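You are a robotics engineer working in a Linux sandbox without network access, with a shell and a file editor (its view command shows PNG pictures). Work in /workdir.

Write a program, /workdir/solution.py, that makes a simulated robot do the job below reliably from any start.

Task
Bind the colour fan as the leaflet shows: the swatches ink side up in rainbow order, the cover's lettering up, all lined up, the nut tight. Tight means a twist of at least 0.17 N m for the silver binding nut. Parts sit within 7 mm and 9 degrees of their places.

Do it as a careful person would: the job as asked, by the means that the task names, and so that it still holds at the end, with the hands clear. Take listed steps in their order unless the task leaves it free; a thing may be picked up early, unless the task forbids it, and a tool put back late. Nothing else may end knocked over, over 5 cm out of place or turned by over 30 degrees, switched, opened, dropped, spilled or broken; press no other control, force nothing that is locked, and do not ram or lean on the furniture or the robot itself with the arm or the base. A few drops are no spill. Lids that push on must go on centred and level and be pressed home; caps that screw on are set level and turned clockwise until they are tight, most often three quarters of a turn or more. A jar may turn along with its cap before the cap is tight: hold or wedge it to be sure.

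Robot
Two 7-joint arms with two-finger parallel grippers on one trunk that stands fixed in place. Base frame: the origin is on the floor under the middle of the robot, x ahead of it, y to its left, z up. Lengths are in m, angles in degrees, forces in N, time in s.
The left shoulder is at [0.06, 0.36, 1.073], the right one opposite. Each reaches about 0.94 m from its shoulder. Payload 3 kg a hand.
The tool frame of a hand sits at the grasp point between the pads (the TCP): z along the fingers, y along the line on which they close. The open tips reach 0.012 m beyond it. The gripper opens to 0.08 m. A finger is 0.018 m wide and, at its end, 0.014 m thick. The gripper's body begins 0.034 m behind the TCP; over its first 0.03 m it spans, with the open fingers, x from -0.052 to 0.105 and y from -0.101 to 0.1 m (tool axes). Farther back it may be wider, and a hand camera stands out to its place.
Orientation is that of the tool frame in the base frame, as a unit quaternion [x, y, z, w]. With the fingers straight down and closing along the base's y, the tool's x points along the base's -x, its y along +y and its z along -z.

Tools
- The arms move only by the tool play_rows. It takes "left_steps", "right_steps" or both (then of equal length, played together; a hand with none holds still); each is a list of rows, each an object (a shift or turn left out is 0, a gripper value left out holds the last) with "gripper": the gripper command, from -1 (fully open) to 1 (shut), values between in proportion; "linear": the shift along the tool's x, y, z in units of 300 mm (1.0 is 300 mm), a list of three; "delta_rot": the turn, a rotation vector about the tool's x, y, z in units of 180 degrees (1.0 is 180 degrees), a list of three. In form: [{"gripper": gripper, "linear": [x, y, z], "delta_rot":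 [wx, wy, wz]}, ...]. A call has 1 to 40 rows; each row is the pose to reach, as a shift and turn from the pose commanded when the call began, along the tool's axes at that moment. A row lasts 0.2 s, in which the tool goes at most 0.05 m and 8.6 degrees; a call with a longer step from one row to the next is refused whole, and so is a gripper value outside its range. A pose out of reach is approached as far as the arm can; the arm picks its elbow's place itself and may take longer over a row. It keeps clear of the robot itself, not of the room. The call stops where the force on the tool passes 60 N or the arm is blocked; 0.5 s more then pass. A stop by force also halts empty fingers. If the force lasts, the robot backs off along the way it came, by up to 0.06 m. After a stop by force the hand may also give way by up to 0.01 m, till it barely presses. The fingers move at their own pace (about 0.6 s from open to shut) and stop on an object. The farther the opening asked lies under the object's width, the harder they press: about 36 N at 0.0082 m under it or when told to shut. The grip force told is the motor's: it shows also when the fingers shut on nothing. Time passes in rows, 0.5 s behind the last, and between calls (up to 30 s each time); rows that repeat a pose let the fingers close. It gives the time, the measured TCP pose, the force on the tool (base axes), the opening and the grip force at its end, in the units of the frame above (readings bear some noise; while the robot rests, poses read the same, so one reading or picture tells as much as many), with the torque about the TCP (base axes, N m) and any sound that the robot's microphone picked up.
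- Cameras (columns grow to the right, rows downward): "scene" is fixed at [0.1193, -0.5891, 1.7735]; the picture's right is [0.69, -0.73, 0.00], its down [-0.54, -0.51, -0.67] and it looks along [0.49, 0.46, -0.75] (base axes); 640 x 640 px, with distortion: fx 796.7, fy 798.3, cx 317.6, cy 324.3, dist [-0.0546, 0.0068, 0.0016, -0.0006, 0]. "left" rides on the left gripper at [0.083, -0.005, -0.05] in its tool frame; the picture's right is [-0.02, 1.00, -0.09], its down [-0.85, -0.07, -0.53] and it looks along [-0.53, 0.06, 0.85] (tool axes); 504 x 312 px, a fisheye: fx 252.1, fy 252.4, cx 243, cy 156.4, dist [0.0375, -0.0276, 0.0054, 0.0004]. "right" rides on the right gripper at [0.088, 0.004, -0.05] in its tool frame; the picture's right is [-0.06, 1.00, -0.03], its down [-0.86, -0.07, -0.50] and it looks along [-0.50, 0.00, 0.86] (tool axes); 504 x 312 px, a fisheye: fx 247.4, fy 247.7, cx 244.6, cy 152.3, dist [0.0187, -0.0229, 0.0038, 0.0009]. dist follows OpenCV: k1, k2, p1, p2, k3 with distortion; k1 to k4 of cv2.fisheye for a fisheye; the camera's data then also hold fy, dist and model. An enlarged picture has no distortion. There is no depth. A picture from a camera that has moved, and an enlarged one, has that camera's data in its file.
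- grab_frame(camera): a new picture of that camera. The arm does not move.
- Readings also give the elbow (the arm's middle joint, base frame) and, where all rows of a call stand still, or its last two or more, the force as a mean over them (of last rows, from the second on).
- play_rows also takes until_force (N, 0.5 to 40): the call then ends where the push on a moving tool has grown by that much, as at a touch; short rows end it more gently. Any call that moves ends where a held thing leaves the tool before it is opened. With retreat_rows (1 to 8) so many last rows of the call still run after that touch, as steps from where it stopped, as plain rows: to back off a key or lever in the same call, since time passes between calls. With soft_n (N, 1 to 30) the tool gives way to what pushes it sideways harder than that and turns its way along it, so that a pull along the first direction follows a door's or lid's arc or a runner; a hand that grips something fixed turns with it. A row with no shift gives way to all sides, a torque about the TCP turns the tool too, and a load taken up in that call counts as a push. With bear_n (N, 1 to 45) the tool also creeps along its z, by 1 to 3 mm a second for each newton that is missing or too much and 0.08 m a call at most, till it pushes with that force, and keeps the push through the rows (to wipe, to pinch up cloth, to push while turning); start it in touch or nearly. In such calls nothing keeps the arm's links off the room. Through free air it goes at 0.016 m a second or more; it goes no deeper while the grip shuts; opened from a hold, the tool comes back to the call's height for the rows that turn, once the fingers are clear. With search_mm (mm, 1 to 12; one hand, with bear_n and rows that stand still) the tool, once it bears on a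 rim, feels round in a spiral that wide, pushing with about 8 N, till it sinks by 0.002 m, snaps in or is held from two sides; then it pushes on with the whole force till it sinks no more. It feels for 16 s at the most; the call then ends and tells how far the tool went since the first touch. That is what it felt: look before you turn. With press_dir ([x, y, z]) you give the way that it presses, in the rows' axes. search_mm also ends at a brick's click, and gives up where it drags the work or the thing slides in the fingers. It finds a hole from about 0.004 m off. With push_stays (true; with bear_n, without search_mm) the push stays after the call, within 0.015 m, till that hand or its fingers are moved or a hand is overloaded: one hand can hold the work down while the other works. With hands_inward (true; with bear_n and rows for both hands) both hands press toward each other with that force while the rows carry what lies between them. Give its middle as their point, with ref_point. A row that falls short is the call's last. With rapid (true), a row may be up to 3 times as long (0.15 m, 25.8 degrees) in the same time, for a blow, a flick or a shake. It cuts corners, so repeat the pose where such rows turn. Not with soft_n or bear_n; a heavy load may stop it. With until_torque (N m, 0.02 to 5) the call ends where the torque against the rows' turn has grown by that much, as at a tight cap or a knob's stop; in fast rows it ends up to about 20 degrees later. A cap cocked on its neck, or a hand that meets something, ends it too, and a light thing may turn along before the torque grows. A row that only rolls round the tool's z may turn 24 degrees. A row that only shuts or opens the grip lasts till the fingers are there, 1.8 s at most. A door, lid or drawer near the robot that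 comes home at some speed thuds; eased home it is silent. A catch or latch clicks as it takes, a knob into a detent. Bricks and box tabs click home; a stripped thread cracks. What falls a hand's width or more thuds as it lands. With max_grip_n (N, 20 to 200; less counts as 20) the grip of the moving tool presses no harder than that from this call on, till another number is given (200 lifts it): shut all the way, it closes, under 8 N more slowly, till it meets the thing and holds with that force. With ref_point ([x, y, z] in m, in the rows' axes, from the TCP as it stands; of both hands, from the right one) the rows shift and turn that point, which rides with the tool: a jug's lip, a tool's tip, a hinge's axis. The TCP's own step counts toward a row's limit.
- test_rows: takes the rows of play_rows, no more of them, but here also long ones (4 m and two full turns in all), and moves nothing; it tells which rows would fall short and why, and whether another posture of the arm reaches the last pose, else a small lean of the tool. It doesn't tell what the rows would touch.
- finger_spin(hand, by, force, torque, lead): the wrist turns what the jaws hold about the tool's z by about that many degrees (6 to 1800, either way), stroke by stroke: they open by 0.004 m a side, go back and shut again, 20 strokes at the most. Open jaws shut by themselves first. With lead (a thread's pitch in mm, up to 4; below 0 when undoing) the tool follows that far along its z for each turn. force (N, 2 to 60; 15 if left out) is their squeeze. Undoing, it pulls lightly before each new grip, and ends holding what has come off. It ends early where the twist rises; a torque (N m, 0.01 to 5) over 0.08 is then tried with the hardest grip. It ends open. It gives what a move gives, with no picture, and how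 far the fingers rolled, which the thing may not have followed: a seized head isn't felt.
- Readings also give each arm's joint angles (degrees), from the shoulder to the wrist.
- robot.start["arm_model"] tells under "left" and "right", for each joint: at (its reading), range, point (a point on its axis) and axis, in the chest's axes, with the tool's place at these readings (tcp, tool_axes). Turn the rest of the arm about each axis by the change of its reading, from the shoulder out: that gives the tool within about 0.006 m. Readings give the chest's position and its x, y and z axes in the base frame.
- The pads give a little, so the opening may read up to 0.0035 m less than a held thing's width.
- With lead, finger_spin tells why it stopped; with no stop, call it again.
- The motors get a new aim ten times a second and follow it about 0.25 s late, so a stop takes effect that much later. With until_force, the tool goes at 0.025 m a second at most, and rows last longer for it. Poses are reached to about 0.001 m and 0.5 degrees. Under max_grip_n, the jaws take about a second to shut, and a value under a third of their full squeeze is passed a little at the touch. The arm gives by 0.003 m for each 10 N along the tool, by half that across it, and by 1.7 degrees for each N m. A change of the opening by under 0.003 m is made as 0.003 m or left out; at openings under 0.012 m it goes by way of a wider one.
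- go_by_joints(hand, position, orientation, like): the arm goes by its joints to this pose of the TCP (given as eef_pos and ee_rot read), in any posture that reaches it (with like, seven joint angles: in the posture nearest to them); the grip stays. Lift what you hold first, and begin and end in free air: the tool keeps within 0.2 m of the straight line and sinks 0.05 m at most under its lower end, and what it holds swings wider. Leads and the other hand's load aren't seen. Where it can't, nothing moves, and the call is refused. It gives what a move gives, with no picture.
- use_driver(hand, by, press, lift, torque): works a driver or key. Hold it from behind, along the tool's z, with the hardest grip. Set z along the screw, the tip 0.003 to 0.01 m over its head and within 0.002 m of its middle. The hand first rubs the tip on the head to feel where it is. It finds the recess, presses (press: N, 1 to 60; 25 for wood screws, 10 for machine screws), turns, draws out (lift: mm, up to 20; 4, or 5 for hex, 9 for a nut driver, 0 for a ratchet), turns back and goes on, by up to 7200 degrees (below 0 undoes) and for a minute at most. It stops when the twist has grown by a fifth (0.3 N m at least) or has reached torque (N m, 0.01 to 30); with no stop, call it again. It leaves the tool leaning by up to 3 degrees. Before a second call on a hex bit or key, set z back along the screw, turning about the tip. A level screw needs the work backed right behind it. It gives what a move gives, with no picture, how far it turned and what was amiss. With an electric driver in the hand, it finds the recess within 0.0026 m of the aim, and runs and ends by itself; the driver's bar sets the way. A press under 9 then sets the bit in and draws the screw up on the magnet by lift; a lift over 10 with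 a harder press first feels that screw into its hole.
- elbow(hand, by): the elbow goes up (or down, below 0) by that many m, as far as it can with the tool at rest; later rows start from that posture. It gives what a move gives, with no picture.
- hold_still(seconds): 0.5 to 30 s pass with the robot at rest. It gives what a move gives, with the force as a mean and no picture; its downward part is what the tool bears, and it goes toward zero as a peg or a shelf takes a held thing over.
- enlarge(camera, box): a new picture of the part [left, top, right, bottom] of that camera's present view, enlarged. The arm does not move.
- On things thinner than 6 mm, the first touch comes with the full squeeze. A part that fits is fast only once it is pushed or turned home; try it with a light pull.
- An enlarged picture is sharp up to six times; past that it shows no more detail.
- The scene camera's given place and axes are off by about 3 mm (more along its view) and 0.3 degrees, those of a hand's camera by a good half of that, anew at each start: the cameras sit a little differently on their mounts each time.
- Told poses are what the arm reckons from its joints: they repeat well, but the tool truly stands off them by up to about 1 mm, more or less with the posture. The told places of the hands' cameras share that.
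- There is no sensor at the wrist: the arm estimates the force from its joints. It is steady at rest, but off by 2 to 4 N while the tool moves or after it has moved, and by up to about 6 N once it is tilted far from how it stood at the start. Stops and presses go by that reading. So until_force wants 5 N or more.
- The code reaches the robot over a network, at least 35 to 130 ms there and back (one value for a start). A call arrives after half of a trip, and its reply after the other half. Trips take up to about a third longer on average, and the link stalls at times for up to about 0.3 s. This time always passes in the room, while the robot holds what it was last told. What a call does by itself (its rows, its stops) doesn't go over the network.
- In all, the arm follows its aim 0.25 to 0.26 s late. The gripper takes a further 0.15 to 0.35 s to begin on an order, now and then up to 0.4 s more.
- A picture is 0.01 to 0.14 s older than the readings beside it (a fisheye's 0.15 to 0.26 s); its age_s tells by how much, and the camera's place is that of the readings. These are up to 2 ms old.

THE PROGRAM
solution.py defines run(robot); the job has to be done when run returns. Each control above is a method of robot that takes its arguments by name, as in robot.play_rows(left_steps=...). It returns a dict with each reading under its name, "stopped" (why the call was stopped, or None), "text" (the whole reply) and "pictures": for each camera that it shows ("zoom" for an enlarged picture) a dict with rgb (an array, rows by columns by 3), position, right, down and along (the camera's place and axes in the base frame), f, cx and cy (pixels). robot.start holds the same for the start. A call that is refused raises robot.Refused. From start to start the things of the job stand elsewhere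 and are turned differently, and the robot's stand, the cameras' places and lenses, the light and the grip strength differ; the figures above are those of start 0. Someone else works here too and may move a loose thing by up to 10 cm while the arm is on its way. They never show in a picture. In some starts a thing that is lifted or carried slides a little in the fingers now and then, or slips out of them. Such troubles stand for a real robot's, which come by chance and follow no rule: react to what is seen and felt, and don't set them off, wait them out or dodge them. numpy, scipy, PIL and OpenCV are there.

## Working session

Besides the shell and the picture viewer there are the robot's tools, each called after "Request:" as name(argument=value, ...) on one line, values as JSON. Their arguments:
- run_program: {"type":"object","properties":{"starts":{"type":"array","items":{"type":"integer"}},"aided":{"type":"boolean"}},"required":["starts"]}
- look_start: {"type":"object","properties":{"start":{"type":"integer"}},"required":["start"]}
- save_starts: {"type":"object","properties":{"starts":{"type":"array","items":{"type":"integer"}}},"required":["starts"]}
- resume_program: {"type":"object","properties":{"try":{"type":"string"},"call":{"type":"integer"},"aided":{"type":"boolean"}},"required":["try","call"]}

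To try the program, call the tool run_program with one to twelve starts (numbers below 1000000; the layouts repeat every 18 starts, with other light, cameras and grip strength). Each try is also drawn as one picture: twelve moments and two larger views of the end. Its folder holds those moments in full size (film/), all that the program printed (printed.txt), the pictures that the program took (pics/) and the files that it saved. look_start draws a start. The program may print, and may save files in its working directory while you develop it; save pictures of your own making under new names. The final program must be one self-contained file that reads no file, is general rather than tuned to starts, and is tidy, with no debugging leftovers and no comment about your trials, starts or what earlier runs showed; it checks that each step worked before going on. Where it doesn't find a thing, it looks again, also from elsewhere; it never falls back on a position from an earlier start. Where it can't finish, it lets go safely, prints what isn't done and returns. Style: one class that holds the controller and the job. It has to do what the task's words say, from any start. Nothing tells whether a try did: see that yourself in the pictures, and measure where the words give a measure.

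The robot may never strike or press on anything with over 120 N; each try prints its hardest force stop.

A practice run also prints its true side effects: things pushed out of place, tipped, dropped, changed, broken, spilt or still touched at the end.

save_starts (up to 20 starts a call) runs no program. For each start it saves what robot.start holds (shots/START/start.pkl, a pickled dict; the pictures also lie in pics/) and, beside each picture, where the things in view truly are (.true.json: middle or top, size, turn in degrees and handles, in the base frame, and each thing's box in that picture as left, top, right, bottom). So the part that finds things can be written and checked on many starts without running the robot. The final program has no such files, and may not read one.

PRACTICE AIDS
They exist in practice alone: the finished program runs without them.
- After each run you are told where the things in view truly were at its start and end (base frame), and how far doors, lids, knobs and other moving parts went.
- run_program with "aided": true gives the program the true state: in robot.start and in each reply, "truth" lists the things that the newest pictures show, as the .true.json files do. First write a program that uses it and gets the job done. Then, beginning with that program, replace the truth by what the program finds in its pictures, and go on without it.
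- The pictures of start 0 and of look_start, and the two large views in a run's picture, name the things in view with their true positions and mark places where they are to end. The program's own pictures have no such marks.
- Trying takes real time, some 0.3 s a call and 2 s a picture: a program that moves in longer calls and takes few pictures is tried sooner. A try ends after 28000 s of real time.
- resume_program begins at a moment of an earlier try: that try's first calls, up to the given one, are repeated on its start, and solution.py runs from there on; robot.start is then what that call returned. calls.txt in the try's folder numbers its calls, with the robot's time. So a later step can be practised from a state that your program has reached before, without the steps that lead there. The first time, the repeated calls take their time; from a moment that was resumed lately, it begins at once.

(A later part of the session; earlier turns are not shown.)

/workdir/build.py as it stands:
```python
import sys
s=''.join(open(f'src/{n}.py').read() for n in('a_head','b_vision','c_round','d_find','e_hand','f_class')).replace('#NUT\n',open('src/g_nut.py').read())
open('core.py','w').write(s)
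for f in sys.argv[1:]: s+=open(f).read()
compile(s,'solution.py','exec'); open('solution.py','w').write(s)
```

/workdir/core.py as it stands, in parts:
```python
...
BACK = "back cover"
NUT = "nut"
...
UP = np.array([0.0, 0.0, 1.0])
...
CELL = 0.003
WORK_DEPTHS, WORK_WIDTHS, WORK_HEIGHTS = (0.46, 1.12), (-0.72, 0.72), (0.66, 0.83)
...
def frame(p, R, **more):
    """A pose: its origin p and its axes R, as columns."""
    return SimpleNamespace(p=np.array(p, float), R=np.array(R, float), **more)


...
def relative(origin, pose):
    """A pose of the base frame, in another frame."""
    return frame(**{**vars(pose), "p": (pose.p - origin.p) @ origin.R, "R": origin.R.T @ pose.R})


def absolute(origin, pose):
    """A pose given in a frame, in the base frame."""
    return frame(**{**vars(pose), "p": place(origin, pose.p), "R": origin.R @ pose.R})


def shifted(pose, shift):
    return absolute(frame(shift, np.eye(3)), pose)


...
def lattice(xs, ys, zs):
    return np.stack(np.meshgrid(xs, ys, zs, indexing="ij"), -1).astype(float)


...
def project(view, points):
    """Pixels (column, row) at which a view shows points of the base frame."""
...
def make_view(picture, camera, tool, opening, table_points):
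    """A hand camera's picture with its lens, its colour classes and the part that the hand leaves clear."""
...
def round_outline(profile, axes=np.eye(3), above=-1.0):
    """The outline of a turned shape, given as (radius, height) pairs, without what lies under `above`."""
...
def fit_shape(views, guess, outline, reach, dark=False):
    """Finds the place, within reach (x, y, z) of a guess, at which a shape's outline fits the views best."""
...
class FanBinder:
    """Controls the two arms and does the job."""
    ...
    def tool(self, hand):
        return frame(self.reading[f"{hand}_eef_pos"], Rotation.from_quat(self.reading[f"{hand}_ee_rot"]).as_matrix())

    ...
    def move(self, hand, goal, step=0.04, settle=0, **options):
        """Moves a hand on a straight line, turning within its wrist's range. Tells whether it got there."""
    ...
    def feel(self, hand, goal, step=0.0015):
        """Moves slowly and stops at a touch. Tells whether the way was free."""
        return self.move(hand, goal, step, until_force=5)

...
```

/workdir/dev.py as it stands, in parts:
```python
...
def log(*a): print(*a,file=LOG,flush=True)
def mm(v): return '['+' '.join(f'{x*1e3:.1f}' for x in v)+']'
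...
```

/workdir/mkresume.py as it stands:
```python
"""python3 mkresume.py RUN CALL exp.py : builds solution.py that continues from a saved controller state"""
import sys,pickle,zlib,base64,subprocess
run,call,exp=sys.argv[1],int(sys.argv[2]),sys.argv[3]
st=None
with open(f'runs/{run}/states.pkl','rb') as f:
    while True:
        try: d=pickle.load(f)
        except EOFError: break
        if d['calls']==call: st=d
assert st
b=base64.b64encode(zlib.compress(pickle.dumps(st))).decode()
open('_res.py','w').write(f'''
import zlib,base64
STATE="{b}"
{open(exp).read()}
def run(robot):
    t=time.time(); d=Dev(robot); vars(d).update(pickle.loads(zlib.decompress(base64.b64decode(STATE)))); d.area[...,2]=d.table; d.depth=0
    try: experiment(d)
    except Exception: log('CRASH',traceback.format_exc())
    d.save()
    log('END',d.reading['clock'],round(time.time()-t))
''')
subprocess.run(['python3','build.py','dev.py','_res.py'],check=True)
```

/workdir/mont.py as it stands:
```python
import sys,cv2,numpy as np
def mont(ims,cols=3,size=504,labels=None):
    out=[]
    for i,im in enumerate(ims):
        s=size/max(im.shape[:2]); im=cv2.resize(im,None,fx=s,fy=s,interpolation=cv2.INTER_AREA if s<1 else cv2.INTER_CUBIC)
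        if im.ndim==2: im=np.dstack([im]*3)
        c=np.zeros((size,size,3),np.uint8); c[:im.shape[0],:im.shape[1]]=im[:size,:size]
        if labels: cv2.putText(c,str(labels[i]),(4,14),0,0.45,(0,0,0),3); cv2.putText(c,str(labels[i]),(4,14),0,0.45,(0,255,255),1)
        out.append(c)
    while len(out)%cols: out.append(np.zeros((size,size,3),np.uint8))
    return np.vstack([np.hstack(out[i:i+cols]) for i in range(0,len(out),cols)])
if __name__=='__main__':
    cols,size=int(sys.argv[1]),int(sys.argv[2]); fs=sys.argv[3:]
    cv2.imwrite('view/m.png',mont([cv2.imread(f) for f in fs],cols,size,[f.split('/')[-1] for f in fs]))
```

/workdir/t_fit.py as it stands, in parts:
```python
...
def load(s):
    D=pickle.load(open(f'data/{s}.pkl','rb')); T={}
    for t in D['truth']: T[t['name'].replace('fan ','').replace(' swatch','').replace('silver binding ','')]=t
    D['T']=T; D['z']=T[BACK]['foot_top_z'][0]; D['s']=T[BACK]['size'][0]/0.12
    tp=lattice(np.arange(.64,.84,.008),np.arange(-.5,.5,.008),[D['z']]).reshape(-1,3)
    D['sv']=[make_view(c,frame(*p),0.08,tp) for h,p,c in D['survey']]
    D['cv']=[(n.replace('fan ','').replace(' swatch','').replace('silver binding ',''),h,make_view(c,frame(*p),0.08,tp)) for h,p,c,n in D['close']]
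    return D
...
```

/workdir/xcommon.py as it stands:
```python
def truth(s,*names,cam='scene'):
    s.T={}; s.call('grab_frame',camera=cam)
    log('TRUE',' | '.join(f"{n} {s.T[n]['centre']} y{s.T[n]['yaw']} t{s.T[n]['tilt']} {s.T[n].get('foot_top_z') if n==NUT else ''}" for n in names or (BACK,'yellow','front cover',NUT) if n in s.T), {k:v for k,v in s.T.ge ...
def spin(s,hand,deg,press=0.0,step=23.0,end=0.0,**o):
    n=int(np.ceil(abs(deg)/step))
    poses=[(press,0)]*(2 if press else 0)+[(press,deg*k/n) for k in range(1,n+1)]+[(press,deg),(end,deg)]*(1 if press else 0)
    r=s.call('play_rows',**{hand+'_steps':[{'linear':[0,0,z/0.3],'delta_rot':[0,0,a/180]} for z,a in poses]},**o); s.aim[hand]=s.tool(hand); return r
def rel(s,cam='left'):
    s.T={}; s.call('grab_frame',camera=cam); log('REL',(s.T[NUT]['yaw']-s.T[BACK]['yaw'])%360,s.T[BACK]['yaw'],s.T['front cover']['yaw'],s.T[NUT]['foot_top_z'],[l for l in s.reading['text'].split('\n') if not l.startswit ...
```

```bash
cd /workdir && cat > t_log.py <<'EOF'
import pickle,cv2,numpy as np
from core import *
import core
def states(run):
    out=[]
    with open(f'runs/{run}/states.pkl','rb') as f:
        while True:
            try: out.append(pickle.load(f))
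            except EOFError: return out
def ctl(run,k=-1):
    s=FanBinder.__new__(FanBinder); vars(s).update(states(run)[k])
    s.area=lattice(np.arange(*WORK_DEPTHS, CELL), np.arange(*WORK_WIDTHS, CELL), [s.table])[:, :, 0]
    return s
def raw(run):
    out={}
    with open(f'runs/{run}/views.pkl','rb') as f:
        while True:
            try: t=pickle.load(f); out[t[0]]=t
            except EOFError: return out
def getview(run,n,s=None):
    s=s or ctl(run); _,pic,cam,tool,op,hand,held=raw(run)[n]
    pic=dict(pic,rgb=cv2.imread(f'runs/{run}/v{n:03d}.jpg')[:,:,::-1])
    if n<=6: cam=shifted(cam,-tool.R@s.camera_error[hand])
    v=make_view(pic,cam,tool,op,s.area[::3,::3][s.bare[::3,::3]]); v.hand=hand; v.held=held; v.n=n; v.im=np.ascontiguousarray(pic['rgb'][:,:,::-1]); return v
def dots(v,pts,col=(0,0,255),im=None,k=1):
    for p in project(v,np.asarray(pts).reshape(-1,3)): cv2.circle(v.im if im is None else im,tuple(int(x) for x in np.round(((p+.5)*k-.5)*8)),8,col,-1,cv2.LINE_AA,3)
EOF
cat > t1.py <<'EOF'
from t_log import *
s=ctl('017_start0'); v=getview('017_start0',97,s)
prof=np.array([(0.0125,0),(0.0125,0.0125),(0.0105,0.0148),(0.006,0.0172),(0.001,0.018)])*1.033
nut=absolute(v.tool,v.held); im=cv2.resize(v.im,None,fx=3,fy=3,interpolation=cv2.INTER_CUBIC)
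im0=im.copy()
o=round_outline(prof,nut.R); dots(v,o(v,nut.p)[0],(0,0,255),im,3)
v.clear[3:-3,3:-3]=1
f=fit_shape([v],nut.p,o,(0.004,0.004,0.004)); print(relative(v.tool,f).p,f.support,v.im.shape); dots(v,o(v,f.p)[0],(0,255,0),im,3)
c=(project(v,nut.p+0.008*UP)*3).astype(int); sl=np.s_[c[1]-280:c[1]+280,c[0]-300:c[0]+300]
cv2.imwrite('view/m.png',np.hstack([im0[sl],im[sl]]))
EOF
python3 t1.py
```

```text
[-4.28260023e-04  5.88310769e-05  1.42533641e-02] 0.4617638672384117 (504, 504, 3)
```

View /workdir/view/m.png

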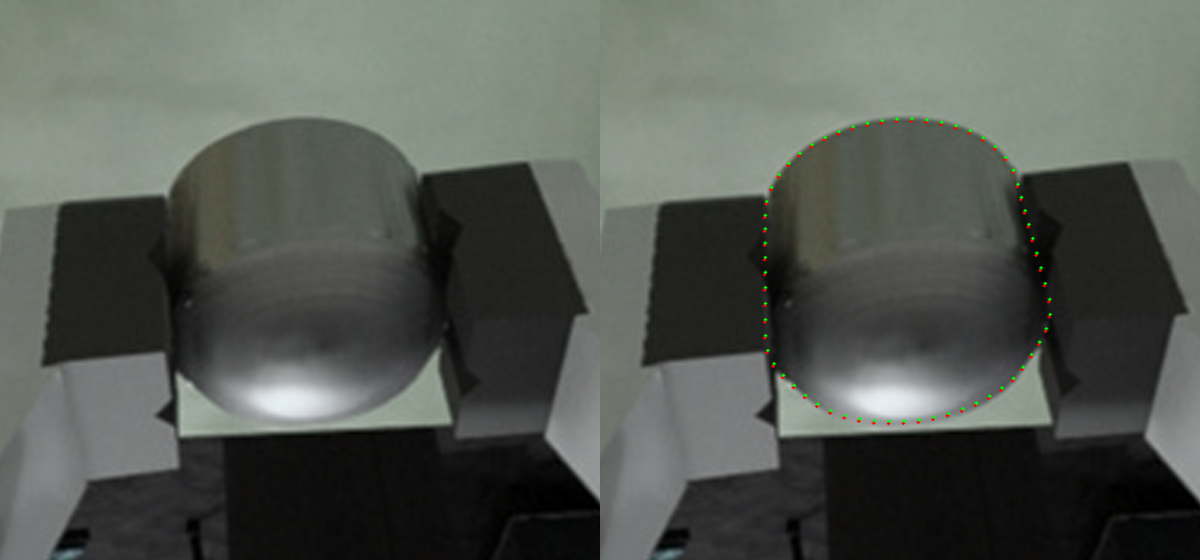

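```bash
cd /workdir && cat xcommon.py > x8.py; cat >> x8.py <<'EOF'
def experiment(s):
    hand='left'; start=s.tool(hand)
    def post():
        s.T={}; s.call('grab_frame',camera='left'); t=s.T[BACK]; a=np.radians(t['yaw'])
        p=np.array(t['centre'][:2])-0.0455*np.array([np.cos(a),np.sin(a)]); log('POST',mm(p),t['yaw'],'NUT',s.T[NUT]['centre'],s.T[NUT]['tilt'],s.T[NUT]['foot_top_z']); return p
    base=post()
    for off,search in (((0.002,0),0),((0,0.003),0),((-0.0045,0),0),((0,0),1),((0.003,0),1),((0,-0.0045),1)):
        p=post()
        over=frame([p[0]+off[0],p[1]+0.0015+off[1],start.p[2]],start.R)
        s.move(hand,over,0.003,settle=2)
        s.feel(hand,shifted(over,-0.02*UP),0.001); post()
        if search: s.call('play_rows',left_steps=[{}]*2,bear_n=10,search_mm=5); post()
        s.call('play_rows',left_steps=[{'linear':[0,0,-0.003*k/0.3]} for k in range(1,7)]); s.aim[hand]=s.tool(hand)
EOF
python3 mkresume.py 020_start0 385 x8.py
```

```text
(no output)
```

Request:
resume_program(try="020_start0", call=385, aided=true)

```text
start 0: the program ran to its end; ended at 606 s after 37 calls; force stops 0; side effects: sf nut is still touched; picture: runs/024_start0/film.png
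truly, at the start (base frame, m): fan back cover middle [0.602, -0.249, 0.761], turned 33.0 degrees; purple swatch middle [0.76, -0.17, 0.753], turned -4.0 degrees; blue swatch middle [0.731, -0.387, 0.753], turned 177.0 degrees; teal swatch middle [0.747, -0.247, 0.753], turned 177.0 degrees; green swatch middle [0.751, 0.374, 0.753], turned -164.0 degrees; yellow swatch middle [0.74, 0.298, 0.753], turned -3.0 degrees; orange swatch middle [0.734, 0.154, 0.753], turned -11.0 degrees; red swatch middle [0.737, -0.312, 0.753], turned 170.0 degrees; fan front cover middle [0.739, 0.225, 0.753], turned -1.0 degrees; silver binding nut middle [0.721, 0.056, 0.747], turned -83.0 degrees; drying rack middle [0.747, 0.262, 0.744], turned -93.0 degrees
truly, at the end (base frame, m): fan back cover middle [0.643, -0.055, 0.774], turned 0.0 degrees; purple swatch middle [0.642, -0.055, 0.762], turned 0.0 degrees; blue swatch middle [0.642, -0.055, 0.765], turned 0.0 degrees; teal swatch middle [0.642, -0.055, 0.768], turned 0.0 degrees; green swatch middle [0.642, -0.055, 0.771], turned 0.0 degrees; yellow swatch middle [0.642, -0.055, 0.774], turned 0.0 degrees; orange swatch middle [0.642, -0.055, 0.777], turned 0.0 degrees; red swatch middle [0.642, -0.055, 0.78], turned 1.0 degrees; fan front cover middle [0.642, -0.054, 0.784], turned 0.0 degrees; silver binding nut middle [0.597, -0.055, 0.802], turned 8.0 degrees; drying rack middle [0.749, -0.279, 0.744], turned -96.0 degrees; drying rack middle [0.748, 0.26, 0.744], turned -93.0 degrees; colour fan leaflet middle [0.988, -0.092, 0.881], turned -103.0 degrees
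```

```bash
cd /workdir && cat runs/024_start0/log.txt | sed 's/play_rows left//; s/(left hand): the//; s/force on the tool changed.*got//; s/ g3[^ ]* / /' | cut -c1-330
```

```text
POST [585.6 -54.6] -3.0 NUT [0.586, -0.055, 0.798] 0 [0.789, 0.807]
POST [585.6 -54.6] -3.0 NUT [0.586, -0.055, 0.798] 0 [0.789, 0.807]
#388  [587.4 -52.7 803.0] y-90.2 t0.3 F[0.0, -2.5, 1.2] Mz0.03 w0.0245 @516.6 
#389  [587.0 -53.4 796.9] y-90.2 t0.3 F[-0.4, -1.0, 0.3] Mz0.06 w0.0245 @519.2 stopped in row 11  
POST [585.6 -54.6] -3.0 NUT [0.587, -0.055, 0.792] 0 [0.782, 0.801]
#391  [587.9 -52.8 814.6] y-90.2 t0.3 F[1.1, -1.4, -0.6] Mz-0.14 w0.0245 @521.1 
POST [585.6 -54.6] -3.0 NUT [0.587, -0.055, 0.81] 0 [0.8, 0.819]
#393  [585.0 -50.5 803.7] y-90.2 t0.3 F[0.8, -0.8, 1.0] Mz-0.05 w0.0245 @522.9 
#394  [585.3 -50.4 798.2] y-90.2 t0.3 F[0.5, -1.1, 1.1] Mz-0.04 w0.0245 @525.6 stopped in row 10  
POST [585.6 -54.6] -3.0 NUT [0.585, -0.053, 0.793] 0 [0.784, 0.802]
#396  [585.6 -50.4 815.9] y-90.2 t0.3 F[-0.1, -1.6, 0.3] Mz-0.07 w0.0245 @527.4 
POST [585.6 -54.6] -3.0 NUT [0.585, -0.053, 0.811] 0 [0.801, 0.82]
#398  [581.3 -52.7 803.9] y-90.2 t0.3 F[0.4, -0.8, 2.0] Mz-0.06 w0.0245 @529.5 
#399  [581.4 -52.8 798.5] y-90.1 t0.3 F[1.1, -0.7, 1.8] Mz-0.06 w0.0245 @532.2 stopped in row 11  
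POST [585.6 -54.6] -3.0 NUT [0.581, -0.055, 0.793] 0 [0.784, 0.802]
#401  [580.9 -52.8 816.1] y-90.1 t0.3 F[-0.2, -2.2, -0.8] Mz-0.06 w0.0245 @534.0 
POST [585.6 -54.6] -3.0 NUT [0.581, -0.055, 0.811] 0 [0.802, 0.82]
#403  [585.9 -52.9 803.3] y-90.2 t0.3 F[0.5, -1.0, 0.5] Mz-0.14 w0.0245 @536.1 
#404  [586.0 -53.1 793.9] y-90.2 t0.2 F[0.6, -1.2, 1.5] Mz-0.15 w0.0245 @539.4 stopped in row 14  
POST [585.6 -55.6] -3.0 NUT [0.585, -0.055, 0.789] 0 [0.779, 0.798]
#406  [589.8 -49.0 793.6] y-90.1 t0.3 F[-3.3, 1.4, 9.1] Mz0.01 w0.0245 @556.7  TEXT left joints allow a turn about the tool's z of: [180.0, -200.0] / the left tool went since the first touch: [0.0039, 0.0045, 0.0]
POST [589.7 -51.0] -5.0 NUT [0.589, -0.051, 0.789] 0 [0.779, 0.798]
#408  [589.9 -48.7 808.3] y-90.2 t0.4 F[0.5, -1.2, -2.9] Mz-0.08 w0.0245 @558.5 
POST [589.7 -51.0] -5.0 NUT [0.589, -0.051, 0.803] 0 [0.794, 0.812]
#410  [592.4 -49.3 802.7] y-90.1 t0.2 F[0.8, -1.8, -0.2] Mz-0.02 w0.0245 @560.0 
#411  [593.1 -49.7 794.1] y-90.2 t0.2 F[1.1, -2.0, 0.0] Mz-0.04 w0.0245 @563.4 stopped in row 14  
POST [592.7 -52.0] -5.0 NUT [0.593, -0.052, 0.789] 0 [0.779, 0.798]
#413  [596.3 -45.1 793.8] y-90.2 t0.1 F[-2.1, 0.0, 9.1] Mz-0.01 w0.0245 @580.6  TEXT left joints allow a turn about the tool's z of: [180.0, -200.0] / the left tool went since the first touch: [0.0031, 0.0047, -0.0001]
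POST [595.6 -46.6] -3.0 NUT [0.596, -0.047, 0.789] 0 [0.779, 0.798]
#415  [596.1 -45.0 807.8] y-90.1 t0.2 F[0.6, -1.4, -0.9] Mz-0.09 w0.0245 @582.4 
POST [595.6 -46.6] -3.0 NUT [0.596, -0.047, 0.803] 0 [0.793, 0.812]
#417  [595.7 -49.1 802.8] y-90.2 t0.3 F[1.9, -1.4, -0.7] Mz-0.11 w0.0245 @584.1 
#418  [595.8 -49.2 794.0] y-90.2 t0.3 F[0.3, -0.3, 1.9] Mz-0.05 w0.0245 @587.2 stopped in row 13  
POST [595.6 -50.6] -3.0 NUT [0.595, -0.051, 0.789] 0 [0.779, 0.798]
#420  [599.0 -53.4 793.8] y-90.2 t0.4 F[1.1, 0.7, 5.8] Mz0.03 w0.0245 @604.4  TEXT left joints allow a turn about the tool's z of: [180.0, -200.0] / the left tool went since the first touch: [0.0033, -0.0041, 0.0]
POST [598.5 -55.0] 0.0 NUT [0.599, -0.055, 0.789] 0 [0.779, 0.798]
#422  [597.9 -53.4 807.7] y-90.2 t0.3 F[0.6, -0.8, -2.3] Mz0.03 w0.0245 @606.3 
SAVED 422 front cover
END 606.3 175
```

```bash
cd /workdir && cat > t1.py <<'EOF'
from t_log import *
from mont import mont
s=ctl('018_start0'); ims=[]
for n in (98,99,100):
    v=getview('018_start0',n,s)
    prof=np.array([(0.0125,0),(0.0125,0.0125),(0.0105,0.0148),(0.006,0.0172),(0.001,0.018)])*s.scale
    nut=absolute(v.tool,v.held); o=round_outline(prof,nut.R)
    v.clear[3:-3,3:-3]=1
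    for r in (0,0.004):
        f=fit_shape([v],nut.p,o,(0.004,0.004,r)); print(n,r,np.round(relative(v.tool,f).p*1e3,1),round(f.support,2))
    dots(v,o(v,f.p)[0][::2],(0,255,0)); ims.append(v.im)
cv2.imwrite('view/m.png',mont(ims,3,440))
EOF
python3 t1.py
```

```text
98 0 [-0.6  0.3 14.2] 0.51
98 0.004 [ 0.2  0.2 13.6] 0.54
99 0 [-0.5  0.2 14.2] 0.48
99 0.004 [ 0.7  0.1 13.3] 0.51
100 0 [-0.4  0.2 14.2] 0.41
100 0.004 [ 1.  -0.1 13.2] 0.44
```

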